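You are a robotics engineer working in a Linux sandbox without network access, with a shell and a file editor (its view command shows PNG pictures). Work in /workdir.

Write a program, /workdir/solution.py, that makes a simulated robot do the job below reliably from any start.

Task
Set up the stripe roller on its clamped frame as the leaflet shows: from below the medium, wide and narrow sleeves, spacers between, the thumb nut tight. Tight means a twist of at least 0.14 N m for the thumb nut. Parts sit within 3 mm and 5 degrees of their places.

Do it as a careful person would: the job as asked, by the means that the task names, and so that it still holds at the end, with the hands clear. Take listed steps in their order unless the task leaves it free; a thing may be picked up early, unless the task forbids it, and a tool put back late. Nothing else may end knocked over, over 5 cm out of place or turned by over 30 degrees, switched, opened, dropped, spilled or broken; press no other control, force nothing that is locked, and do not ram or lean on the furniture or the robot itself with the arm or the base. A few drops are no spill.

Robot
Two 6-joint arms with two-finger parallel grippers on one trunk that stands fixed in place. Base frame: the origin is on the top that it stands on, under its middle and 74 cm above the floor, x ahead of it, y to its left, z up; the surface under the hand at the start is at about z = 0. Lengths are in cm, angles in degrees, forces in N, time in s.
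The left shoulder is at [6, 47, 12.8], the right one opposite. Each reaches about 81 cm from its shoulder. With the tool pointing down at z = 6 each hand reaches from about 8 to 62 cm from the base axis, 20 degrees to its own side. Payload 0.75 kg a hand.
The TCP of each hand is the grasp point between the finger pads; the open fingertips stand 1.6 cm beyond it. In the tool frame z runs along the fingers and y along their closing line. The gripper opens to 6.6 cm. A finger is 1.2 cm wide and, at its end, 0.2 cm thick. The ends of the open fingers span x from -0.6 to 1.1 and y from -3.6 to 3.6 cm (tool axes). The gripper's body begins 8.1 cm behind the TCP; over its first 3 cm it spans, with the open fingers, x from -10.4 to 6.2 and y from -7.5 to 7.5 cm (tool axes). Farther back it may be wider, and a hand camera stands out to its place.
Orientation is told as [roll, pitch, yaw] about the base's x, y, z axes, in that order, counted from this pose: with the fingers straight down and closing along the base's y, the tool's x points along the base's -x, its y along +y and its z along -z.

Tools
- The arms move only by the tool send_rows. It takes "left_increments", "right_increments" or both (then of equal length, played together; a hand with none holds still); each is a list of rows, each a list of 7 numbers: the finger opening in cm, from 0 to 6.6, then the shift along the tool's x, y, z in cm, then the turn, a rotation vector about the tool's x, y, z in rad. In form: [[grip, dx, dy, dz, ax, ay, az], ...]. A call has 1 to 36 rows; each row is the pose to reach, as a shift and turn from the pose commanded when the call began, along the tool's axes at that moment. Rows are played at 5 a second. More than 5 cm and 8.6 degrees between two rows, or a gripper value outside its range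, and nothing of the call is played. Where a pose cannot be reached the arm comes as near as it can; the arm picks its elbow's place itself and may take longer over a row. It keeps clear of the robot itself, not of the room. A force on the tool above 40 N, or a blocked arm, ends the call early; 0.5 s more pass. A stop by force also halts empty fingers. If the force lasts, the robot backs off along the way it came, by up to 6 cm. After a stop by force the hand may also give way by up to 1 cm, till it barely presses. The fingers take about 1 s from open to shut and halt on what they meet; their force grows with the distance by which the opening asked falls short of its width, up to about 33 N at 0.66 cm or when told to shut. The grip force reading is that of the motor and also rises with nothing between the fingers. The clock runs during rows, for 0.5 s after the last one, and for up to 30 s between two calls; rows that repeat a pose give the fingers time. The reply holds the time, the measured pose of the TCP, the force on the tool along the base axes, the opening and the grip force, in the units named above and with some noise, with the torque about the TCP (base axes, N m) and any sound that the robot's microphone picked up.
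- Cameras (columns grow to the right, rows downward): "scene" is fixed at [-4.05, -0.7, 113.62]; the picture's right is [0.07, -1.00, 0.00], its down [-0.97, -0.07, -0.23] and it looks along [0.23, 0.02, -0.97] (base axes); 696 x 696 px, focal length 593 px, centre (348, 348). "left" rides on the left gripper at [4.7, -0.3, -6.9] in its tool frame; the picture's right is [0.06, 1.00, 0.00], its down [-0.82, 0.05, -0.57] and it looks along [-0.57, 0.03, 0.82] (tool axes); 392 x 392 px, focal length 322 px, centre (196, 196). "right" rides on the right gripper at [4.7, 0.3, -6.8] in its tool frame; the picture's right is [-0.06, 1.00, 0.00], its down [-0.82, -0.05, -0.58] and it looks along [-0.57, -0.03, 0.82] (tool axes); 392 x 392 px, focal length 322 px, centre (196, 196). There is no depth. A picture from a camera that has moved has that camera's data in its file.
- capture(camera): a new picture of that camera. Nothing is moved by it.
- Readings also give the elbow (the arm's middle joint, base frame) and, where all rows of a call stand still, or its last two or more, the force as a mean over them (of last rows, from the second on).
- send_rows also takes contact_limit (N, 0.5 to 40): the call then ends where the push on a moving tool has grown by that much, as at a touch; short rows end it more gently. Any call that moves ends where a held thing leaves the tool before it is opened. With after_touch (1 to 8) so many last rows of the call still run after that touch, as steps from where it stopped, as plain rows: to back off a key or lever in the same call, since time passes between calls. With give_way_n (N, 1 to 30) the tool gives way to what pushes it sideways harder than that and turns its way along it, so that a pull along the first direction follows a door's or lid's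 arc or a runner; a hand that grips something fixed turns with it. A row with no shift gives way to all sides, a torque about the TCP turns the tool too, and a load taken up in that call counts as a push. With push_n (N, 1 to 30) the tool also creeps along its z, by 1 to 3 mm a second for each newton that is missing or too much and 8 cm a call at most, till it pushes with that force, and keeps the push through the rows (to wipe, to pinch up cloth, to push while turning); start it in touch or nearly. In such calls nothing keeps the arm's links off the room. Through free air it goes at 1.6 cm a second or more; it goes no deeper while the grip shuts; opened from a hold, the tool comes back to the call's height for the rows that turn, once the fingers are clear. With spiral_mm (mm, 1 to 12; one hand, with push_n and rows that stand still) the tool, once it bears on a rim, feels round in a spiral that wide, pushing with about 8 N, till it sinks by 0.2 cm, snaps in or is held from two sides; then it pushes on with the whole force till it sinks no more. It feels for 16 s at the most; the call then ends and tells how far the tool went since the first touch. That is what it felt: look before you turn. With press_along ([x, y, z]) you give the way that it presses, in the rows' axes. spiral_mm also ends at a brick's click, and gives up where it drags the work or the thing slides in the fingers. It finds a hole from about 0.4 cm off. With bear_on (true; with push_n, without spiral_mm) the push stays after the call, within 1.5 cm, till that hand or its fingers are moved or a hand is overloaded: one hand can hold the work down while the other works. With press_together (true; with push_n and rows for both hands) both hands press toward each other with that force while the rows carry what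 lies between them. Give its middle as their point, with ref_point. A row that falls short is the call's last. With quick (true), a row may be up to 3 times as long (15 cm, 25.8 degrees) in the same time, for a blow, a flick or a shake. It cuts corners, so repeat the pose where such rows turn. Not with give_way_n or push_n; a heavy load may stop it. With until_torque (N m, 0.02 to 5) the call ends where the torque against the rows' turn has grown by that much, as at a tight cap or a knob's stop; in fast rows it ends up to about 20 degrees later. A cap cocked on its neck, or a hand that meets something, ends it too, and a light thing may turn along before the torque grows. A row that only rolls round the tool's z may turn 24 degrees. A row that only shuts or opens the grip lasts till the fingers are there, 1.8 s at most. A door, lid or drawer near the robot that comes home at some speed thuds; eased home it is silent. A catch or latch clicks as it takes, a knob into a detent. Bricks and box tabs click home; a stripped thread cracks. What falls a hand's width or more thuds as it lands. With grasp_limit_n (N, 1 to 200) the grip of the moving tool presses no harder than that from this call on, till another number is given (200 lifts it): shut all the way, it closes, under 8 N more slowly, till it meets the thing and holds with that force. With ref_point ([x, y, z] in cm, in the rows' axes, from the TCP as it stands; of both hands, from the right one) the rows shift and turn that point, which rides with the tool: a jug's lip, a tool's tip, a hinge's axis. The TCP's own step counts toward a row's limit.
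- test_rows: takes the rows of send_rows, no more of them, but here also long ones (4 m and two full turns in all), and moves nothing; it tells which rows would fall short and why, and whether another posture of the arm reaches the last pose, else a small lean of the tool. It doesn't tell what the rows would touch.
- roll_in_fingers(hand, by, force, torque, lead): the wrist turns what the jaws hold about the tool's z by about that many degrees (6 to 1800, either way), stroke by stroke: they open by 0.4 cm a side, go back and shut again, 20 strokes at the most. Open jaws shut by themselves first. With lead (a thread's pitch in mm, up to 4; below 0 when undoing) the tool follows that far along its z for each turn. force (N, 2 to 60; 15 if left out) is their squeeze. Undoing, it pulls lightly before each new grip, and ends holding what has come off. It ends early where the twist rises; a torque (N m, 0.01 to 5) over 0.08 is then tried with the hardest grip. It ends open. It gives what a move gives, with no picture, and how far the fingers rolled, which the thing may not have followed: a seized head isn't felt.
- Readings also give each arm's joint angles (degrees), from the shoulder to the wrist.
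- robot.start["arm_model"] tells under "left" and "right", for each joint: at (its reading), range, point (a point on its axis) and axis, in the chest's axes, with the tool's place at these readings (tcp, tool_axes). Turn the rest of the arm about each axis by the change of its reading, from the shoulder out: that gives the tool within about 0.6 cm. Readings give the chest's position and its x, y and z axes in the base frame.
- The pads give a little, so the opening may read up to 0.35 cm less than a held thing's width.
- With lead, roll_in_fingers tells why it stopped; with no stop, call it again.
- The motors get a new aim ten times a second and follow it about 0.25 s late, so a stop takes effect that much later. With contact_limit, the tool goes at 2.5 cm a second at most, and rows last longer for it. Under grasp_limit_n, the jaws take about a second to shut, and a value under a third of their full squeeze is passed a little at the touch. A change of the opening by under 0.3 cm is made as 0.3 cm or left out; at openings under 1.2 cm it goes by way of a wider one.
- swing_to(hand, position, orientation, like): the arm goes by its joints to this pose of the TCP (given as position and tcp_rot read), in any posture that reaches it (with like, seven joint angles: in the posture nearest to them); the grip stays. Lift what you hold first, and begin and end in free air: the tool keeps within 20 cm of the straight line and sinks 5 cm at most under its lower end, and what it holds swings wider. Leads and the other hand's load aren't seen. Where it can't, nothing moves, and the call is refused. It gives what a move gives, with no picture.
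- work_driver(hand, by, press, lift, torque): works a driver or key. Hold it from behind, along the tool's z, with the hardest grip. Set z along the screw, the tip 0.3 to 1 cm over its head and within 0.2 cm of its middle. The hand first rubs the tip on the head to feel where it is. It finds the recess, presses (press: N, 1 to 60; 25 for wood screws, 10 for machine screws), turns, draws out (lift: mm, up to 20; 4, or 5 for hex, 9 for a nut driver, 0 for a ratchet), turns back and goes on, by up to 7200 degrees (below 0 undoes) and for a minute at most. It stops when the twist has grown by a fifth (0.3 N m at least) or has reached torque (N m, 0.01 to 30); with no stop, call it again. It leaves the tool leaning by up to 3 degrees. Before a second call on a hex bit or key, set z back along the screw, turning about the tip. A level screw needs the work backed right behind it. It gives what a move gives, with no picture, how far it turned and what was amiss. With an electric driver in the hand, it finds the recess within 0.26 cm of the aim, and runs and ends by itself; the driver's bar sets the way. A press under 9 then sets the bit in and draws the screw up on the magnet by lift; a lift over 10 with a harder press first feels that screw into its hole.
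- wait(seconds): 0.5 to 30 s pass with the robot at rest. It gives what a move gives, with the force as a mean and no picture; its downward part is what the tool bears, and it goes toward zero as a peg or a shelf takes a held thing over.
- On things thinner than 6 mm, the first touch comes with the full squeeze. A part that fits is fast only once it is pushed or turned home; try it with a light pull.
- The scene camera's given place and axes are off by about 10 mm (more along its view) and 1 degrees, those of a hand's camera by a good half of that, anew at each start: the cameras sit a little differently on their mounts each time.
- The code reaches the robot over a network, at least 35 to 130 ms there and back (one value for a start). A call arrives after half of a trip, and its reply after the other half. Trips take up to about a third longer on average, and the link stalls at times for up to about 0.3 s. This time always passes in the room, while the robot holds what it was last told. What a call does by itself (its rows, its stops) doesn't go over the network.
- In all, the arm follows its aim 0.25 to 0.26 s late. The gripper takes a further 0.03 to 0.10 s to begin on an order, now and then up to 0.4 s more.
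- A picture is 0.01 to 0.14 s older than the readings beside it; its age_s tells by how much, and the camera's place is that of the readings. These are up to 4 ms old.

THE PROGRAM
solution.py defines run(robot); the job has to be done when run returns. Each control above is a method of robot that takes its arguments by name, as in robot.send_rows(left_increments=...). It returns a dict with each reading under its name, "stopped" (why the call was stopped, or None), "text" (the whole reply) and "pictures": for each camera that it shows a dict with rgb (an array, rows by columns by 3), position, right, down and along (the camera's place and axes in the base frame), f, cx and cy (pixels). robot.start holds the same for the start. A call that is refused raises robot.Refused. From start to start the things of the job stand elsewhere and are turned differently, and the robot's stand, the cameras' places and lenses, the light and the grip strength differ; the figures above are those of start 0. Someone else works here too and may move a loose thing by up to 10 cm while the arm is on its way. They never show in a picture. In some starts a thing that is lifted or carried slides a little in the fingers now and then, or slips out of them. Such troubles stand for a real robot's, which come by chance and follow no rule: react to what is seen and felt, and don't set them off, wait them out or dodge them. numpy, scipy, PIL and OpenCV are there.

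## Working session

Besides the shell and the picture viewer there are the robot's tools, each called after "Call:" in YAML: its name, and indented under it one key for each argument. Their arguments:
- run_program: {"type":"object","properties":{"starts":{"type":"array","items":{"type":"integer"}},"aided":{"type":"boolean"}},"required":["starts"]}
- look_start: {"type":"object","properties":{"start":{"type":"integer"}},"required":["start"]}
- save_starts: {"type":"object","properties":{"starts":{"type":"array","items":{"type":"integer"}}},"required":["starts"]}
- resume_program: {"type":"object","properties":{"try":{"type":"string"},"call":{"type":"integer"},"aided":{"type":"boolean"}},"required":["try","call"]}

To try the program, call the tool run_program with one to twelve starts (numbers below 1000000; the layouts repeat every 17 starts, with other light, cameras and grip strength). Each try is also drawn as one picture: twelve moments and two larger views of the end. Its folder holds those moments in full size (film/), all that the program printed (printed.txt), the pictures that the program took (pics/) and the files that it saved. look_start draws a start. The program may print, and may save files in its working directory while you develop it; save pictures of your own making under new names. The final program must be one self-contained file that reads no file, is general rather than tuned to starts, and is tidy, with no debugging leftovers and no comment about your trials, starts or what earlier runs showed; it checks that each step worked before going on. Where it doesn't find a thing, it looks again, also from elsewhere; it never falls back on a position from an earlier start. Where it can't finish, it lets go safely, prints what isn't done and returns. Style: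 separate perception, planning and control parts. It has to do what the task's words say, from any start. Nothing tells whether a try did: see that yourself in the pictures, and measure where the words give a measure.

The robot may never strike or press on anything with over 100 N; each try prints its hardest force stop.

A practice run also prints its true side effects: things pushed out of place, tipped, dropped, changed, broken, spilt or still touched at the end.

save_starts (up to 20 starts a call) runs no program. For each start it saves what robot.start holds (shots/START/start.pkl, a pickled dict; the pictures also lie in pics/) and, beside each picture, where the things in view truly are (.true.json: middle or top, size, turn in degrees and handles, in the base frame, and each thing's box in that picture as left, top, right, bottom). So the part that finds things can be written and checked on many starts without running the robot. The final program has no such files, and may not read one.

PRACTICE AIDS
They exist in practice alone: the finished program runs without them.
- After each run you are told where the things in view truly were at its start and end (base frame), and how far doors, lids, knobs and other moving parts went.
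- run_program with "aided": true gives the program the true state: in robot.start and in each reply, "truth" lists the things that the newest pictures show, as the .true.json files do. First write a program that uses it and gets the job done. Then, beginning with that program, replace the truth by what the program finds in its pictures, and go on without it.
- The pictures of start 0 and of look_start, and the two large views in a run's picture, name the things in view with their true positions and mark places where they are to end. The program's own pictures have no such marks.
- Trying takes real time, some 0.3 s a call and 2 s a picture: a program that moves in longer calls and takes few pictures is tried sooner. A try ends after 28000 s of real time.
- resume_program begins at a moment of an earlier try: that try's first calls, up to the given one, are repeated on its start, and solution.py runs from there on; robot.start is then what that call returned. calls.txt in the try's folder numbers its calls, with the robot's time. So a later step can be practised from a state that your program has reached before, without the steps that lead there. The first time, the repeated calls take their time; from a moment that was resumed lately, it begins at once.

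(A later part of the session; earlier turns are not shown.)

Call:
run_program:
  starts: [0]
  aided: true

```text
start 0: the program ran to its end; ended at 178 s after 123 calls; force stops 0; side effects: sr medium is still touched; sr medium does not stay where it was left; picture: runs/009_start0/film.png
truly, at the start (base frame, cm): grey end cap middle [40.5, -6.0, 1.1], turned -124.0 degrees; orange end cap middle [39.2, -27.5, 1.1], turned -131.0 degrees; core tube middle [14.9, -20.5, 6.0], turned -80.0 degrees; medium roller sleeve middle [21.6, 13.5, 1.3], turned -122.0 degrees; blue spacer middle [22.4, -22.5, 1.2], turned 130.0 degrees; wide roller sleeve middle [33.5, 20.6, 2.1], turned 56.0 degrees; green spacer middle [19.4, -30.0, 0.7], turned -73.0 degrees; narrow roller sleeve middle [30.0, 32.1, 0.7], turned -69.0 degrees; thumb nut middle [35.5, 10.9, 0.8], turned 143.0 degrees; leaflet middle [51.8, 21.4, 13.3], turned -85.0 degrees; red tester pot middle [22.5, 70.0, 1.5], turned -85.0 degrees; right window middle [76.2, 55.3, 53.7], turned to 0.0 degrees (shut 0.0, open 40.0)
truly, at the end (base frame, cm): grey end cap middle [30.5, -2.0, 5.3], turned -163.0 degrees; orange end cap middle [39.2, -27.5, 1.1], turned -131.0 degrees; core tube middle [30.6, -2.0, 11.1], turned -153.0 degrees; medium roller sleeve middle [30.8, -1.8, 21.0], turned -154.0 degrees; blue spacer middle [22.4, -22.5, 1.2], turned 130.0 degrees; wide roller sleeve middle [33.5, 20.6, 2.1], turned 56.0 degrees; green spacer middle [19.4, -30.0, 0.7], turned -73.0 degrees; narrow roller sleeve middle [30.0, 32.1, 0.7], turned -69.0 degrees; thumb nut middle [35.5, 10.9, 0.8], turned 143.0 degrees; leaflet middle [51.8, 21.4, 13.3], turned -85.0 degrees
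truly, parts that move: right window turns from 0 (shut) to 40 (open) degrees: 0 at the start, 0 to 0 on the way, 0 at the end
] F [-1.6 -0.8 -1.2] w 4.16
== survey call 107 sim 153 real 127
   room [29.97 -2.13  0.  ] {'medium': [21.3, 13.4], 'wide': [32.9, 20.3], 'narrow': [29.6, 31.8], 'orange': [38.7, -27.6], 'blue': [21.9, -22.6], 'green': [19.0, -30.0], 'thumb': [35.0, 10.7]}
medium sleeve Plan(side='left', tilt=0.6108652381980153, pick_azimuth=np.float64(-0.44644717550673196), put_azimuth=np.float64(-1.1167224196164462), place=None)
== pick call 108 sim 153 real 130
     mv[109] l n22 travel err [ 0.13  0.31 -0.55] [ 1.  -0.8 -0.3] lead [-0.38 -0.6   0.56] F [1.1 1.7 0.5] w 6.60
     fit 110_left sight_part s0.89 c0.94 v1.00 d [-0.58  0.02  0.46] tilt [-0.5   0.33] 0.1s
     learn left [ 0.12  0.15 -0.27 -2.5   1.39 -5.5 ] left tilt [-0.29  0.15] pos [20.6  13.51  0.34]
     mv[111] l n6 settle err [0.07 0.01 0.04] [-0.1 -0.1 -0.1] lead [ 0.02 -0.58  0.53] F [0.1 1.9 1.5] w 6.60
     fit 112_left sight_part s0.90 c0.94 v1.00 d [ 0.07 -0.14 -0.09] tilt [-0.12  0.21] 0.1s
     learn left [ 0.12  0.1  -0.24 -2.56  1.39 -5.46] left tilt [-0.08  0.12] pos [20.65 13.42  0.2 ]
     mv[113] l n4 settle err [ 0.17 -0.01  0.16] [ 0.  -0.2  0.5] lead [-0.07 -0.6   0.36] F [-0.7  1.6  0.8] w 6.60
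     mv[114] l n1 settle err [ 0.04 -0.06 -0.01] [-0.2 -0.1 -0.4] lead [-0.56 -0.11 -0.02] F [-0.1 -0.4  0.5] w 6.60
     fit 115_left sight_part s0.83 c0.97 v1.00 d [ 0.08 -0.11 -0.1 ] tilt [0.02 0.06] 0.1s
     learn left [ 0.12  0.07 -0.24 -2.55  1.39 -5.46] left tilt [0.02 0.03] pos [20.73 13.32  0.09]
   grip[116] left 0.0 -> 5.4 32.7
     mv[117] l n4 pick err [-0.14 -0.19  0.23] [-0.4  0.2  0.4] lead [-0.35 -0.73  1.07] F [-0.5 -0.2 -2.1] w 5.40
     fit 118_left sight_load s0.80 c0.93 v0.78 d [ 0.13 -0.06  0.05] tilt [-0.    0.82] 0.1s
== put_on call 118 sim 168 real 139
     mv[119] r n21 travel err [-0.65  0.52  0.94] [ 0.2 -2.4  1.4] lead [ 0.09  0.3  -0.7 ] F [-0.7 -2.9 -1.6] w 4.16
     fit 120_right sight_frame s0.71 c0.33 v0.37 d [-0.12 -0.23  1.54] tilt [ 1.6  -0.66] 0.2s
     learn right [-0.01 -0.39  0.43 -0.22  1.86 -3.54] left tilt [1.08 0.67] pos [29.91 -3.3   0.61]
     mv[121] l n13 travel err [-0.43 -0.17 -0.39] [ 0.2 -0.2 -0.4] lead [ 0.32 -0.2   0.82] F [-2.2  2.  -0.8] w 5.40
     mv[122] l n2 settle err [-0.14  0.02 -0.16] [ 0.5  0.2 -0.3] lead [0.31 0.11 0.1 ] F [0.2 0.  1.6] w 5.40
     fit 123_left sight_load s0.26 c0.88 v0.85 d [-0.04 -0.31  0.18] tilt [-0.1   1.52] 0.1s
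Not done: the medium sleeve does not sit in the fingers as it should
END calls 123 real 149
```

```bash
cd /workdir/dev; cat ../runs/009_start0/printed.txt | sed -n 1,140p | cut -c1-220; python3 fs.py 009 120 123 118 115; cat fs.py
```

```text
== get_ready call 0 sim 0 real 0
== survey call 0 sim 0 real 0
   room [28.87 -2.21 -0.8 ] {'medium': [20.0, 13.2], 'wide': [31.6, 20.1], 'narrow': [28.2, 31.4], 'orange': [37.3, -27.5], 'blue': [20.7, -22.6], 'green': [17.6, -30.0], 'core': [13.2, -20.6], 'thumb': [33.6, 10.5], 'gr
     mv[1] l n5 travel err [-0.14 -0.07 -0.11] [ 0.2  0.5 -0.1] lead [-0.2  -0.12  0.1 ] F [2.  0.1 0.5] w 6.60
     mv[2] r n11 travel err [-0.26 -0.06 -0.58] [ 0.5  0.9 -0.3] lead [ 0.18 -0.12 -0.18] F [ 0.6 -0.5  0.1] w 6.60
== survey call 2 sim 7 real 5
   room [28.87 -2.22 -0.76] {'medium': [20.0, 13.2], 'wide': [31.6, 20.1], 'narrow': [28.2, 31.4], 'orange': [37.3, -27.5], 'blue': [20.7, -22.6], 'green': [17.7, -30.0], 'core': [13.3, -20.6], 'thumb': [33.6, 10.5], 'gr
   grip[4] left 6.6 -> 6.6 0.1
     fit 005_left find_mount s0.94 c0.50 v0.79 d [-0.47 -0.5   0.38] tilt [19.27 -0.2 ] 0.1s
   mount left True [-0.31  0.5   0.51] [-0.33  0.06 -0.34]
     mv[6] l n20 travel err [ 0.02  0.08 -0.46] [ 1.  -0.5  0.2] lead [-0.04 -0.58  0.67] F [ 0.3  1.2 -0.9] w 6.60
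     fit 007_left sight_frame s0.83 c0.90 v1.00 d [ 0.67 -0.97  0.96] tilt [-4.53 -1.08] 0.1s
     learn left [-0.    0.05 -0.08 -2.33  0.46 -4.98] left tilt [-0.38  0.07] pos [29.91 -2.58 -0.18]
   grip[8] right 6.6 -> 6.6 0.1
     fit 009_right find_mount s0.89 c0.50 v0.99 d [ 0.22 -0.18 -0.37] tilt [18.88  0.63] 0.1s
   mount right True [ 0.08  0.19 -0.42] [0.33 0.34 0.53]
     mv[10] r n20 travel err [-0.06  0.15  0.55] [ 0.4 -1.1  0.6] lead [-0.13 -0.    0.17] F [1.3 1.3 1. ] w 6.60
     fit 011_right sight_frame s0.84 c0.90 v0.76 d [2.03 0.71 1.43] tilt [ 0.71 -2.43] 0.1s
     learn right [ 0.02 -0.12  0.08 -0.35  1.24 -2.98] left tilt [-0.09 -0.35] pos [30.13 -1.61 -0.1 ]
     mv[12] l n20 travel err [-0.   -0.07  0.22] [-1.1 -0.6 -0.4] lead [0.36 0.21 0.31] F [-1.6 -0.3 -1.6] w 6.60
     mv[13] r n20 travel err [0.25 0.05 0.03] [0.9 0.5 0.3] lead [ 0.33 -0.31  0.21] F [-0.9  0.6 -1.8] w 6.60
== survey call 13 sim 31 real 20
   room [29.97 -2.13  0.  ] {'medium': [21.3, 13.4], 'wide': [32.9, 20.3], 'narrow': [29.5, 31.8], 'orange': [38.7, -27.6], 'blue': [21.9, -22.6], 'green': [18.9, -30.0], 'core': [14.5, -20.6], 'thumb': [34.9, 10.7], 'gr
grey end cap Plan(side='right', tilt=0.4886921905584123, pick_azimuth=np.float64(1.9224512522120483), put_azimuth=np.float64(1.2547840101351582), place=None)
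== pick call 14 sim 31 real 24
     mv[15] r n23 travel err [ 0.01 -0.04 -0.23] [-0.7 -0.4 -0.6] lead [0.08 0.34 0.21] F [-2.8 -1.3 -0.5] w 4.48
     fit 016_right sight_part s0.58 c0.84 v1.00 d [0.36 0.09 0.04] tilt [-1.22  0.76] 0.1s
     learn right [ 0.01 -0.19  0.07  0.01  1.3  -2.94] left tilt [-0.91  0.54] pos [40.29 -6.06  0.07]
     mv[17] r n7 settle err [-0.07 -0.12 -0.01] [-0.1  0.2  0.4] lead [-0.34  0.11 -0.44] F [0.2 0.8 1.4] w 4.48
     fit 018_right sight_part s0.47 c0.90 v1.00 d [-0.06 -0.01 -0.06] tilt [-0.84  0.27] 0.1s
     learn right [ 0.02 -0.22  0.06  0.14  1.39 -2.75] left tilt [-0.58  0.25] pos [40.16 -6.03  0.01]
     mv[19] r n4 settle err [ 0.04 -0.06 -0.05] [-0.3  0.1 -0.1] lead [-0.4   0.13 -0.39] F [ 0.3 -0.3  1.7] w 4.48
     fit 020_right sight_part s0.44 c0.85 v0.96 d [-0.08  0.02 -0.09] tilt [0.21 0.  ] 0.1s
     learn right [ 0.02 -0.19  0.06  0.12  1.39 -2.8 ] left tilt [ 0.15 -0.01] pos [40.07 -6.01 -0.05]
   grip[21] right 0.0 -> 2.24 32.8
     mv[22] r n4 pick err [ 0.15  0.09 -0.03] [-0.  -0.2 -0.2] lead [0.01 0.44 1.69] F [ 0.3 -0.1 -2.6] w 2.24
     fit 023_right sight_load s0.56 c0.82 v0.67 d [ 0.1  -0.03  0.3 ] tilt [-1.39  2.49] 0.1s
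== put_on call 23 sim 46 real 34
     mv[24] l n24 travel err [-0.14  0.21 -0.56] [ 1.4 -0.6  0. ] lead [-0.22 -0.53  0.68] F [0.6 2.  0.4] w 6.60
     fit 025_left sight_frame s0.82 c0.81 v0.65 d [-0.46 -0.11 -0.14] tilt [0.06 0.06] 0.1s
     learn left [ 0.01  0.2  -0.17 -2.22  0.75 -5.09] left tilt [-0.04  0.1 ] pos [29.48 -2.6  -0.13]
     mv[26] r n11 travel err [-0.32 -0.06 -0.23] [-0.2 -0.3  0.8] lead [-0.14 -0.03  1.6 ] F [ 0.   0.  -0.3] w 2.24
     mv[27] r n2 settle err [ 0.02 -0.3   0.  ] [-0.4  0.1 -0.6] lead [ 0.31 -0.09 -0.35] F [-0.1  0.1  1.9] w 2.24
     fit 028_right sight_load s0.59 c0.77 v0.67 d [-0.01 -0.   -0.  ] tilt [0.21 0.53] 0.1s
     fit 028_right measure s0.82 c0.50 v0.08 d [-0.26 -0.2   0.  ] tilt [ 0.41 -0.15] 0.0s
     fit 029_left offset_by_watcher s0.81 c0.84 v0.64 d [ 0.01 -0.08  0.03] tilt [-0.07  0.29] 0.1s
     fit 029_left offset_by_watcher s0.79 c1.00 v0.75 d [0.04 0.59 0.05] tilt [-0.84 -2.33] 0.1s
     learn left [ 0.01  0.25 -0.2  -2.3   0.88 -4.94] left tilt [-0.08  0.2 ] pos [29.5  -2.69 -0.08]
   OFFSET [-0.3  -0.03 -0.33 -2.01  1.22] 0.04 <- [-0.26  0.1  -0.3   0.68  0.19] [-0.05 -0.27 -0.35 -2.63  0.77]
   measured at 19.8 truth [([30.8, -2.0, 21.0], 3)] grip [0.17 0.01 1.39] [-29.29   0.32 -49.24]
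     mv[30] r n1 settle err [0.11 0.07 0.07] [ 0.2 -0.1  0.3] lead [-0.08  0.44  0.41] F [-1.4 -2.7 -1. ] w 2.24
     fit 031_right sight_load s0.60 c0.83 v0.67 d [-0.01 -0.02  0.02] tilt [1.35 2.81] 0.1s
     fit 031_right measure s0.67 c0.50 v0.07 d [-0.03 -0.05 -0.  ] tilt [ 0.78 -0.31] 0.0s
     fit 032_left offset_by_watcher s0.80 c0.85 v0.64 d [-0.01  0.01  0.01] tilt [-0.19  0.26] 0.1s
     fit 032_left offset_by_watcher s0.83 c1.00 v0.69 d [-0.28  0.3   0.03] tilt [-0.08 -0.24] 0.1s
     learn left [ 0.02  0.28 -0.22 -2.39  0.97 -4.84] left tilt [-0.16  0.2 ] pos [29.51 -2.65 -0.06]
   OFFSET [-0.11 -0.07 -0.1   0.24  0.5 ] 0.04 <- [-0.12 -0.09 -0.09  3.11 -0.57] [ 0.17 -0.34 -0.12 -0.5  -0.11]
   measured at 19.8 truth [([30.6, -1.9, 20.7], 0)] grip [0.18 0.01 1.36] [-29.67   0.42 -49.01]
     mv[33] r n1 settle err [ 0.06 -0.   -0.1 ] [-0.3 -0.  -0.2] lead [ 0.06 -0.34  0.69] F [1.6 3.4 0.2] w 2.24
     fit 034_right sight_load s0.59 c0.80 v0.67 d [ 0.    0.01 -0.01] tilt [2.09 2.3 ] 0.1s
     fit 034_right measure s0.68 c0.50 v0.08 d [-0.    0.12  0.  ] tilt [ 0.59 -0.31] 0.0s
     fit 035_left offset_by_watcher s0.80 c0.84 v0.64 d [ 0.04 -0.02 -0.02] tilt [-0.09  0.22] 0.1s
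     fit 035_left offset_by_watcher s0.80 c1.00 v0.71 d [-0.26  0.18 -0.  ] tilt [ 0.57 -0.28] 0.1s
     learn left [ 0.02  0.31 -0.24 -2.44  1.04 -4.77] left tilt [-0.08  0.18] pos [29.52 -2.64 -0.06]
   OFFSET [-0.06  0.06 -0.41 -0.06 -0.38] 0.03 <- [-0.05  0.1  -0.44  2.61 -1.5 ] [ 0.21 -0.19 -0.43 -0.5  -0.65]
   measured at 19.25 truth [([30.6, -2.0, 20.5], 0)] grip [0.17 0.01 1.38] [-29.31   0.02 -49.23]
     mv[36] r n1 settle err [ 0.04 -0.06 -0.14] [ 0.1  0.5 -0.3] lead [-0.49 -0.01  0.83] F [1.8 2.7 0. ] w 2.24
     mv[37] r n1 lower err [-0.09 -0.    0.14] [-0.   0.1  0.1] lead [-0.43 -0.06  0.56] F [ 1.7  3.2 -0.1] w 2.24
     mv[38] r n1 lower err [-0.   -0.01 -0.11] [-0.2  0.1  0. ] lead [ 0.13 -0.14 -0.39] F [ 0.4  0.7 -0.3] w 2.24
     mv[39] r n1 lower err [ 0.04 -0.01 -0.05] [-0.2 -0.2  0.1] lead [ 0.   -0.29  0.65] F [-0.3  1.9  1.1] w 2.24
     mv[40] r n1 lower err [ 0.01 -0.05 -0.14] [ 0.1 -0.1 -0. ] lead [-0.   -0.24  0.8 ] F [2.  3.7 0.9] w 2.24
     fit 041_right sight_load s0.58 c0.79 v0.67 d [ 0. -0.  0.] tilt [1.56 2.56] 0.1s
     fit 041_right measure s0.62 c0.50 v0.10 d [0.06 0.19 0.  ] tilt [ 0.26 -0.25] 0.0s
     fit 042_left offset_by_watcher s0.78 c0.84 v0.62 d [-0.    0.01  0.03] tilt [-0.04  0.08] 0.1s
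     fit 042_left offset_by_watcher s0.81 c1.00 v0.68 d [-0.28  0.34  0.11] tilt [-0.65  0.07] 0.1s
     learn left [ 0.02  0.32 -0.24 -2.44  1.06 -4.76] left tilt [-0.04  0.07] pos [29.51 -2.59 -0.03]
   OFFSET [-0.04  0.01  0.07 -0.05  0.24] 0.04 <- [ 0.05  0.25  0.14  2.8  -1.3 ] [ 0.27 -0.28  0.03 -0.02  0.61]
   measured at 18.05 truth [([30.5, -2.0, 18.8], 0)] grip [0.17 0.   1.38] [-29.52   0.15 -49.1 ]
     mv[43] r n3 lower err [-0.01 -0.09 -0.22] [-0.1  0.3 -0.5] lead [-0.   -0.18 -0.29] F [0.3 0.5 0.9] w 2.24
     mv[44] r n3 lower err [-0.02 -0.02 -0.04] [-0.3  0.2  0.1] lead [ 0.02 -0.18 -0.25] F [ 0.1 -0.5  2.3] w 2.24
     mv[45] r n3 lower err [ 0.04 -0.05 -0.13] [-0.3  0.2 -0.1] lead [-0.03 -0.16 -0.28] F [0.2 0.3 2.1] w 2.24
     mv[46] r n3 lower err [ 0.02 -0.08 -0.18] [ 0.2 -0.4  0.2] lead [-0.03 -0.09 -0.29] F [0.7 1.  0.6] w 2.24
     mv[47] r n3 lower err [ 0.06 -0.07  0.12] [-0.1  0.  -0.2] lead [-0.08 -0.03 -0.41] F [0.1 0.1 0.9] w 2.24
     mv[48] r n3 lower err [ 0.05 -0.06 -0.03] [-0.2  0.2 -0.4] lead [-0.13 -0.01 -0.38] F [-1.3 -0.7  1.2] w 2.24
   grip[49] right 3.54 -> 3.52 0.1
     mv[50] r n6 let_go err [0.04 0.16 0.11] [ 0.3 -0.3  0.3] lead [0.24 0.07 1.29] F [ 0.2  1.  -1.2] w 3.52
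     fit 051_left sight_frame s0.69 c0.92 v0.64 d [ 0.02 -0.04 -0.02] tilt [-0.03  0.02] 0.1s
     learn left [ 0.04  0.32 -0.25 -2.41  1.13 -4.86] left tilt [-0.03  0.02] pos [29.56 -2.57 -0.04]
     mv[52] l n24 travel err [-0.06 -0.19  0.29] [-1.2 -1.1  0.1] lead [0.31 0.23 0.36] F [-2.3 -0.1 -1.5] w 6.60
     mv[53] r n23 travel err [-0.06  0.26 -0.23] [0.8 0.3 0.6] lead [ 0.27 -0.22  0.36] F [-1.7  0.1 -1.6] w 3.52
== survey call 53 sim 86 real 67
   room [29.97 -2.13  0.  ] {'medium': [21.3, 13.4], 'wide': [32.9, 20.3], 'narrow': [29.5, 31.8], 'orange': [38.7, -27.6], 'blue': [21.9, -22.6], 'green': [18.9, -30.1], 'core': [14.5, -20.6], 'thumb': [35.0, 10.7]}
core tube Plan(side='right', tilt=0.4886921905584123, pick_azimuth=np.float64(2.1336538480441645), put_azimuth=np.float64(1.0802510849357252), place=None)
== pick call 54 sim 86 real 68
     mv[55] r n25 travel err [ 0.18 -0.2  -0.09] [-0.7 -0.6 -0.2] lead [-0.05  0.37  0.32] F [-1.8 -0.9 -0.4] w 5.24
     fit 056_right sight_part s0.85 c0.36 v0.85 d [0.09 0.4  0.18] tilt [-0.39 -0.54] 0.2s
     learn right [ 0.03 -0.18  0.14 -0.01  1.49 -2.36] left tilt [-0.18 -0.24] pos [ 14.52 -20.28   0.1 ]
     mv[57] r n7 settle err [-0.08 -0.18  0.05] [-0.1 -0.2  0.3] lead [-0.37  0.11 -0.41] F [ 0.5 -0.3  1.1] w 5.24
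     fit 058_right sight_part s0.80 c0.33 v0.83 d [-0.07 -0.1   0.02] tilt [-0.17 -0.04] 0.1s
     learn right [ 0.03 -0.18  0.2   0.02  1.48 -2.3 ] left tilt [-0.1  0. ] pos [ 14.42 -20.43   0.09]
     mv[59] r n4 settle err [ 0.08  0.03 -0.1 ] [-0.2 -0.1  0. ] lead [-0.47 -0.   -0.33] F [-0.2  0.2  0.4] w 5.24
     fit 060_right sight_part s0.79 c0.32 v0.86 d [ 0.03 -0.04 -0.07] tilt [ 0.4  -0.91] 0.1s
     learn right [ 0.04 -0.19  0.19 -0.29  1.53 -2.09] left tilt [ 0.31 -0.68] pos [ 14.41 -20.45  -0.01]
   grip[61] right 0.0 -> 2.96 33.0
     mv[62] r n4 pick err [-0.05  0.13  0.37] [ 0.7 -0.4  0.4] lead [0.03 0.39 0.64] F [ 0.6  0.3 -2.4] w 2.96
     fit 063_right sight_load s0.72 c0.30 v0.73 d [0.07 0.06 0.06] tilt [-0.15 -0.21] 0.1s
== put_on call 63 sim 99 real 77
     mv[64] l n24 travel err [-0.09  0.25 -0.56] [ 1.5 -0.7 -0.1] lead [-0.13 -0.57  0.74] F [-0.8  2.3 -0.8] w 6.60
     fit 065_left sight_frame s0.66 c0.93 v0.53 d [ 0.19 -0.12 -0.03] tilt [0.15 0.25] 0.2s
     learn left [ 0.13  0.34 -0.31 -2.29  1.54 -5.25] left tilt [0.13 0.26] pos [29.96 -2.54 -0.03]
     mv[66] r n15 travel err [-0.21  0.21 -1.07] [-1.3  0.6  0.4] lead [0.01 0.29 0.53] F [-1.6 -2.6 -2.8] w 2.96
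     mv[67] r n1 settle err [ 0.07 -0.01 -0.14] [-0.6  0.1 -0.1] lead [ 0.16 -0.5   0.97] F [1.4 3.1 1.6] w 2.96
     fit 068_right sight_load s0.76 c0.21 v0.71 d [-0.05 -0.05 -0.04] tilt [0.88 1.47] 0.1s
     fit 068_right measure None  0.0s
     fit 069_left offset_by_watcher s0.76 c0.81 v0.55 d [-0.09  0.02  0.07] tilt [ 0.26 -0.01] 0.1s
     fit 069_left offset_by_watcher s0.84 c0.98 v0.64 d [-0.35  0.6   0.19] tilt [-1.95  2.23] 0.1s
     learn left [ 0.13  0.33 -0.31 -2.23  1.54 -5.24] left tilt [ 0.21 -0.04] pos [29.83 -2.46  0.05]
   OFFSET [ 0.46 -0.33 -0.22  2.24  2.21] 0.38 <- [ 0.46 -0.33 -0.22  2.24  2.21]
   measured at 19.9 truth [([30.6, -2.1, 25.8], 1)] grip [0.39 0.01 1.52] [-27.88  -0.62 -50.05]
     mv[70] r n2 settle err [ 0.28 -0.17 -0.01] [-0.1  0.2 -0.9] lead [-0.11 -0.34  0.99] F [1.8 2.7 1.3] w 2.96
     mv[71] r n1 settle err [-0.06  0.08  0.01] [0.2 0.1 0.1] lead [-0.55 -0.14  0.98] F [1.8 2.4 1. ] w 2.96
     fit 072_right sight_load s0.70 c0.19 v0.71 d [-0. -0. -0.] tilt [ 3.2  -0.86] 0.1s
     fit 072_right measure None  0.0s
     fit 073_left offset_by_watcher s0.73 c0.83 v0.54 d [ 0.08 -0.07 -0.13] tilt [-0.11  0.33] 0.1s
     fit 073_left offset_by_watcher s0.83 c0.99 v0.67 d [-0.15  0.11  0.21] tilt [0.14 0.05] 0.1s
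     learn left [ 0.14  0.34 -0.32 -2.29  1.57 -5.14] left tilt [-0.12  0.29] pos [30.02 -2.63 -0.08]
   OFFSET [ 0.22 -0.19 -0.21 -0.28 -0.25] 0.38 <- [ 0.22 -0.19 -0.21 -0.28 -0.25]
   measured at 19.9 truth [([31.1, -2.6, 25.6], 3)] grip [0.39 0.01 1.51] [-27.96  -0.62 -50.01]
     mv[74] r n1 settle err [-0.2  -0.01  0.02] [0.1 0.1 0.2] lead [ 0.11 -0.39  0.94] F [1.2 3.5 1.6] w 2.96
     mv[75] r n4 lower err [-0.03 -0.09  0.04] [0.  0.  0.2] lead [ 0.09 -0.38  0.9 ] F [2.2 3.6 0.6] w 2.96
     mv[76] r n4 lower err [0.02 0.01 0.3 ] [ 0.6 -0.  -0.1] lead [ 0.08 -0.38  0.77] F [0.9 2.8 1.3] w 2.96
     mv[77] r n5 lower err [-0.12  0.04  0.32] [ 0.3 -0.1 -0. ] lead [ 0.31 -0.24 -0.38] F [0.  0.5 1.1] w 2.96
     mv[78] r n5 lower err [-0.2   0.15  0.14] [-0.   0.2  0.1] lead [ 0.54 -0.44 -0.52] F [-2.3  1.7  2. ] w 2.96
     mv[79] r n4 lower err [-0.32  0.18  0.09] [0.3 0.  0.6] lead [ 0.84 -0.65 -0.67] F [-2.6  3.5  2.2] w 2.96
     mv[80] l n5 travel err [ 0.3   0.49 -0.23] [ 0.8 -0.1  0.4] lead [ 0.04  0.08 -0.01] F [-0.1 -0.4  0.7] w 6.60
     fit 081_left offset_by_watcher s0.70 c0.96 v0.93 d [-0.23  0.28  0.36] tilt [-0.43 -0.46] 0.1s
     fit 081_left offset_by_watcher s0.88 c0.91 v0.75 d [ 0.24 -0.1  -0.24] tilt [ 1.73 -1.49] 0.1s
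     learn left [ 0.14  0.27 -0.3  -2.29  1.43 -5.52] left tilt [-0.13 -0.3 ] pos [29.74 -2.22  0.18]
     fit 082_right sight_load s0.76 c0.43 v0.72 d [-0.01 -0.03 -0.01] tilt [ 2.5 -1.7] 0.1s
     fit 082_right measure s0.47 c1.00 v0.13 d [0.42 0.87 0.16] tilt [-0.33 -0.48] 0.1s
import sys,glob,cv2,numpy as np
run=glob.glob('/workdir/runs/%s*'%sys.argv[1])[0]; ims=[]
for n in sys.argv[2:]:
    f=glob.glob(run+'/fit/%03d_*'%int(n)) or glob.glob(run+'/pics/%03d_*.png'%int(n))
    ims.append(cv2.resize(cv2.imread(f[0]),(392,392),interpolation=cv2.INTER_AREA))
cols=min(len(ims),4 if len(ims)!=6 else 3)
while len(ims)%cols: ims.append(ims[0]*0)
cv2.imwrite('/workdir/dev/s.png',np.vstack([np.hstack(ims[i:i+cols]) for i in range(0,len(ims),cols)]))
```

View /workdir/dev/s.png

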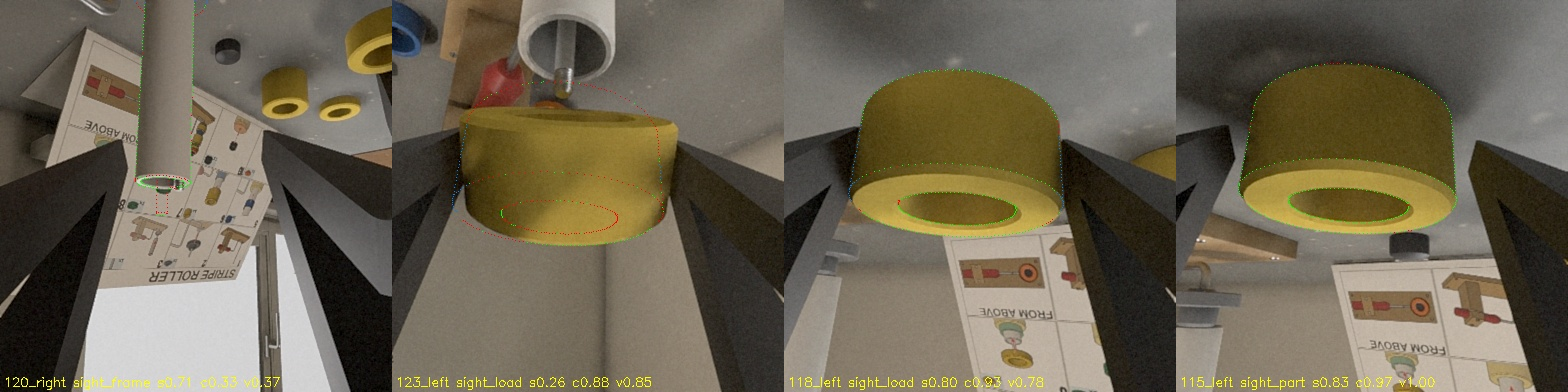

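```bash
cd /workdir/dev; cat ../runs/009_start0/printed.txt | sed -n 140,205p | cut -c1-200; python3 fs.py 009 069 073 081 082 083 086 087 105
```

```text
     fit 082_right measure s0.47 c1.00 v0.13 d [0.42 0.87 0.16] tilt [-0.33 -0.48] 0.1s
     fit 083_left offset_by_watcher s0.72 c0.96 v0.93 d [ 0.01 -0.01  0.01] tilt [-0.04 -0.23] 0.1s
     fit 083_left offset_by_watcher s0.88 c0.91 v0.75 d [ 0.17 -0.21 -0.25] tilt [ 2.41 -1.55] 0.1s
     learn left [ 0.14  0.23 -0.31 -2.26  1.41 -5.65] left tilt [ 0.02 -0.2 ] pos [29.72 -2.24  0.16]
   OFFSET [ 0.42 -0.41  0.06 -2.29 -3.52] 0.06 <- [ 0.64  0.56 -0.14 -1.23 -2.83] [ 0.05 -0.1  -0.05 -1.32 -2.45]
   measured at 6.72 truth [([31.0, -2.5, 12.6], 2)] grip [0.43 0.01 1.51] [-26.97  -0.68 -50.55]
     mv[84] r n1 settle err [-0.03  0.14 -0.1 ] [ 0.2 -0.  -0.1] lead [ 0.52 -0.14  1.5 ] F [-1.2  1.1 -2.4] w 2.96
     mv[85] r n1 settle err [-0.07  0.12  0.05] [ 0.1 -0.1  0. ] lead [ 1.08 -0.54  1.44] F [-2.1  2.1 -2. ] w 2.96
     mv[86] r n1 settle err [-0.12 -0.04 -0.03] [-0.  -0.1 -0.1] lead [ 0.99 -0.87  0.73] F [-0.6  6.1  0.6] w 2.96
     mv[87] r n1 settle err [-0.11 -0.07 -0.01] [-0.1  0.1 -0. ] lead [ 1.33 -0.41  0.41] F [-4.4 -0.4 -1. ] w 2.96
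     mv[88] r n1 settle err [-0.09 -0.06 -0.  ] [-0.1  0.1 -0. ] lead [ 1.42 -0.35  0.41] F [-3.9 -1.3 -0.9] w 2.96
     fit 089_right sight_load s0.71 c0.42 v0.72 d [ 0.    0.02 -0.  ] tilt [-1.28 -0.31] 0.1s
     fit 089_right measure s0.60 c0.50 v0.09 d [-0.37 -0.14  0.03] tilt [-0.23 -0.09] 0.1s
     fit 090_left offset_by_watcher s0.73 c0.96 v0.91 d [-0.04 -0.02 -0.02] tilt [-0.09 -0.28] 0.1s
     fit 090_left offset_by_watcher s0.83 c0.84 v0.73 d [ 0.4  -0.33  0.15] tilt [-1.23 -0.14] 0.1s
     learn left [ 0.13  0.19 -0.32 -2.23  1.39 -5.77] left tilt [-0.03 -0.23] pos [29.68 -2.26  0.12]
   OFFSET [-0.2   0.09 -0.07  0.15  1.14] 0.08 <- [-0.32 -0.23  0.12 -0.22  1.05] [-0.35  0.24 -0.05  0.14  1.14]
   measured at 6.72 truth [([31.0, -2.6, 12.6], 2)] grip [0.41 0.02 1.53] [-26.09  -0.84 -51.  ]
     mv[91] r n1 settle err [ 0.19 -0.03  0.08] [-0.2 -0.2 -0.1] lead [ 1.24 -0.32  0.33] F [-3.8 -0.9 -1.6] w 2.96
     mv[92] r n1 settle err [ 0.25 -0.06  0.01] [-0.   0.1 -0. ] lead [ 0.35 -0.4   0.74] F [-0.1  3.3  0.9] w 2.96
     mv[93] r n1 settle err [ 0.22 -0.07  0.  ] [ 0.1  0.1 -0.2] lead [ 0.13 -0.32  0.73] F [0.1 3.5 0.7] w 2.96
     mv[94] r n1 settle err [ 0.19 -0.05 -0.04] [ 0.1 -0.1 -0.1] lead [-0.06 -0.26  0.77] F [-0.2  5.1  0. ] w 2.96
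     mv[95] r n1 settle err [ 0.07 -0.13 -0.02] [-0.1 -0.2 -0.2] lead [-0.12 -0.13  0.79] F [0.7 3.4 0.3] w 2.96
     mv[96] r n1 lower err [-0.02 -0.14  0.12] [-0.2 -0.2  0.2] lead [-0.13 -0.04 -0.51] F [ 0.3 -0.7  2.4] w 2.96
     mv[97] r n1 lower err [0.04 0.03 0.41] [ 0.3 -0.4  0.1] lead [-0.17 -0.11 -0.99] F [-0.8 -0.6  6.8] w 2.96
     mv[98] r n2 lower err [0.13 0.25 0.69] [ 1.1 -0.6  0.1] lead [-0.29 -0.33 -1.68] F [-0.2 -0.7 11.8] w 2.96
     mv[99] r n2 lower err [0.16 0.29 0.98] [ 1.3 -0.6 -0.3] lead [0. 0. 0.] F [ 0.5 -2.  15.9] w 2.96
     fit 100_right sight_load s0.73 c0.32 v0.70 d [-0.02 -0.05  0.03] tilt [0.68 0.72] 0.1s
     fit 100_right measure s0.56 c0.50 v0.08 d [ 0.05 -0.05 -0.12] tilt [-0.4  -0.01] 0.1s
     fit 101_left offset_by_watcher s0.68 c0.97 v0.90 d [ 0.1  -0.09 -0.07] tilt [0.1 0. ] 0.1s
     fit 101_left offset_by_watcher s0.86 c0.84 v0.74 d [ 0.06 -0.07  0.06] tilt [1.03 0.84] 0.1s
     learn left [ 0.13  0.18 -0.32 -2.21  1.4  -5.78] left tilt [ 0.08 -0.01] pos [29.77 -2.38  0.05]
   OFFSET [ 0.01 -0.1  -1.08  0.8  -0.98] 0.09 <- [ 0.03 -0.12 -1.12  0.72 -1.08] [-0.09 -0.   -1.07  0.84 -0.93]
   measured at 5.52 truth [([31.1, -2.4, 12.3], 1)] grip [0.43 0.01 1.48] [-28.6   -0.91 -49.64]
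     mv[102] r n2 lower err [0.15 0.08 0.56] [ 1.1 -0.5 -0.5] lead [-0.35 -0.45 -2.22] F [ 1.7 -0.2 24.9] w 3.00
   grip[103] right 4.2 -> 4.16 0.1
     mv[104] r n6 let_go err [ 0.08  0.12 -0.01] [-0.2 -0.1  0.2] lead [0. 0. 0.] F [-0.8  0.1 -1.2] w 4.16
     fit 105_left sight_frame s0.67 c0.92 v0.83 d [0.09 0.07 0.02] tilt [0.34 0.3 ] 0.1s
     learn left [ 0.11  0.17 -0.32 -2.18  1.37 -5.66] left tilt [0.28 0.23] pos [29.76 -2.4   0.06]
     mv[106] l n25 travel err [0.25 0.   1.09] [-0.9 -2.4  0.6] lead [0.34 0.16 0.21] F [-2.7  0.  -0.8] w 6.60
     mv[107] r n22 travel err [-0.19  0.05 -1.13] [ 2.4  1.4 -0. ] lead [ 0.43 -0.28  0.16] F [-1.6 -0.8 -1.2] w 4.16
== survey call 107 sim 153 real 127
   room [29.97 -2.13  0.  ] {'medium': [21.3, 13.4], 'wide': [32.9, 20.3], 'narrow': [29.6, 31.8], 'orange': [38.7, -27.6], 'blue': [21.9, -22.6], 'green': [19.0, -30.0], 'thumb': [35.0, 10.7]}
medium sleeve Plan(side='left', tilt=0.6108652381980153, pick_azimuth=np.float64(-0.44644717550673196), put_azimuth=np.float64(-1.1167224196164462), place=None)
== pick call 108 sim 153 real 130
     mv[109] l n22 travel err [ 0.13  0.31 -0.55] [ 1.  -0.8 -0.3] lead [-0.38 -0.6   0.56] F [1.1 1.7 0.5] w 6.60
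     fit 110_left sight_part s0.89 c0.94 v1.00 d [-0.58  0.02  0.46] tilt [-0.5   0.33] 0.1s
     learn left [ 0.12  0.15 -0.27 -2.5   1.39 -5.5 ] left tilt [-0.29  0.15] pos [20.6  13.51  0.34]
     mv[111] l n6 settle err [0.07 0.01 0.04] [-0.1 -0.1 -0.1] lead [ 0.02 -0.58  0.53] F [0.1 1.9 1.5] w 6.60
     fit 112_left sight_part s0.90 c0.94 v1.00 d [ 0.07 -0.14 -0.09] tilt [-0.12  0.21] 0.1s
     learn left [ 0.12  0.1  -0.24 -2.56  1.39 -5.46] left tilt [-0.08  0.12] pos [20.65 13.42  0.2 ]
     mv[113] l n4 settle err [ 0.17 -0.01  0.16] [ 0.  -0.2  0.5] lead [-0.07 -0.6   0.36] F [-0.7  1.6  0.8] w 6.60
     mv[114] l n1 settle err [ 0.04 -0.06 -0.01] [-0.2 -0.1 -0.4] lead [-0.56 -0.11 -0.02] F [-0.1 -0.4  0.5] w 6.60
     fit 115_left sight_part s0.83 c0.97 v1.00 d [ 0.08 -0.11 -0.1 ] tilt [0.02 0.06] 0.1s
     learn left [ 0.12  0.07 -0.24 -2.55  1.39 -5.46] left tilt [0.02 0.03] pos [20.73 13.32  0.09]
   grip[116] left 0.0 -> 5.4 32.7
     mv[117] l n4 pick err [-0.14 -0.19  0.23] [-0.4  0.2  0.4] lead [-0.35 -0.73  1.07] F [-0.5 -0.2 -2.1] w 5.40
     fit 118_left sight_load s0.80 c0.93 v0.78 d [ 0.13 -0.06  0.05] tilt [-0.    0.82] 0.1s
== put_on call 118 sim 168 real 139
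     mv[119] r n21 travel err [-0.65  0.52  0.94] [ 0.2 -2.4  1.4] lead [ 0.09  0.3  -0.7 ] F [-0.7 -2.9 -1.6] w 4.16
     fit 120_right sight_frame s0.71 c0.33 v0.37 d [-0.12 -0.23  1.54] tilt [ 1.6  -0.66] 0.2s
     learn right [-0.01 -0.39  0.43 -0.22  1.86 -3.54] left tilt [1.08 0.67] pos [29.91 -3.3   0.61]
     mv[121] l n13 travel err [-0.43 -0.17 -0.39] [ 0.2 -0.2 -0.4] lead [ 0.32 -0.2   0.82] F [-2.2  2.  -0.8] w 5.40
     mv[122] l n2 settle err [-0.14  0.02 -0.16] [ 0.5  0.2 -0.3] lead [0.31 0.11 0.1 ] F [0.2 0.  1.6] w 5.40
     fit 123_left sight_load s0.26 c0.88 v0.85 d [-0.04 -0.31  0.18] tilt [-0.1   1.52] 0.1s
Not done: the medium sleeve does not sit in the fingers as it shouldTraceback (most recent call last):
  File "/workdir/dev/fs.py", line 5, in <module>
    ims.append(cv2.resize(cv2.imread(f[0]),(392,392),interpolation=cv2.INTER_AREA))
                                     ~^^^
IndexError: list index out of range
```

View /workdir/dev/s.png

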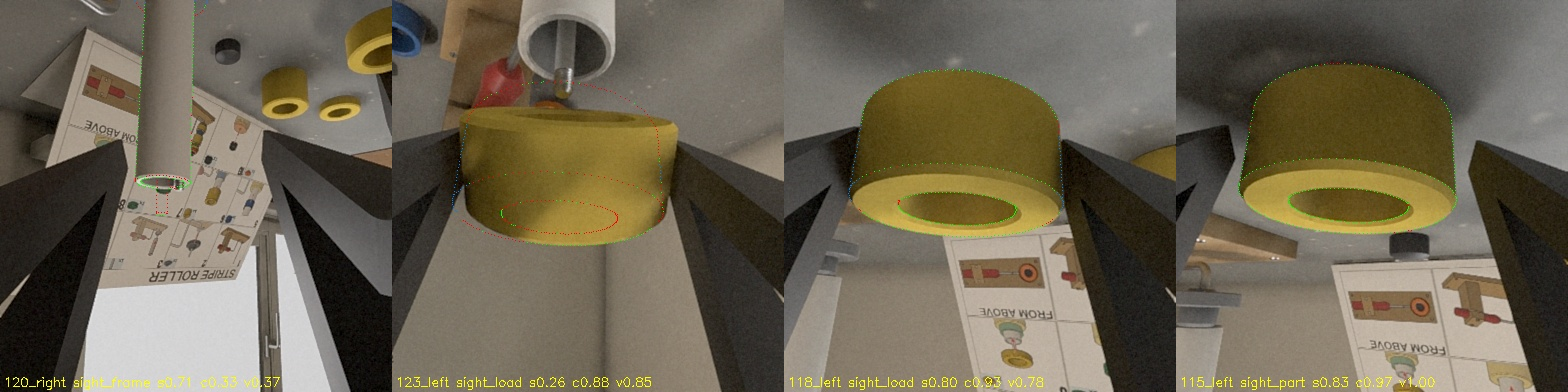

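```bash
cd /workdir/dev; python3 fs.py 009 069 073 081 082 089 090 101 105
```

```text
(no output)
```

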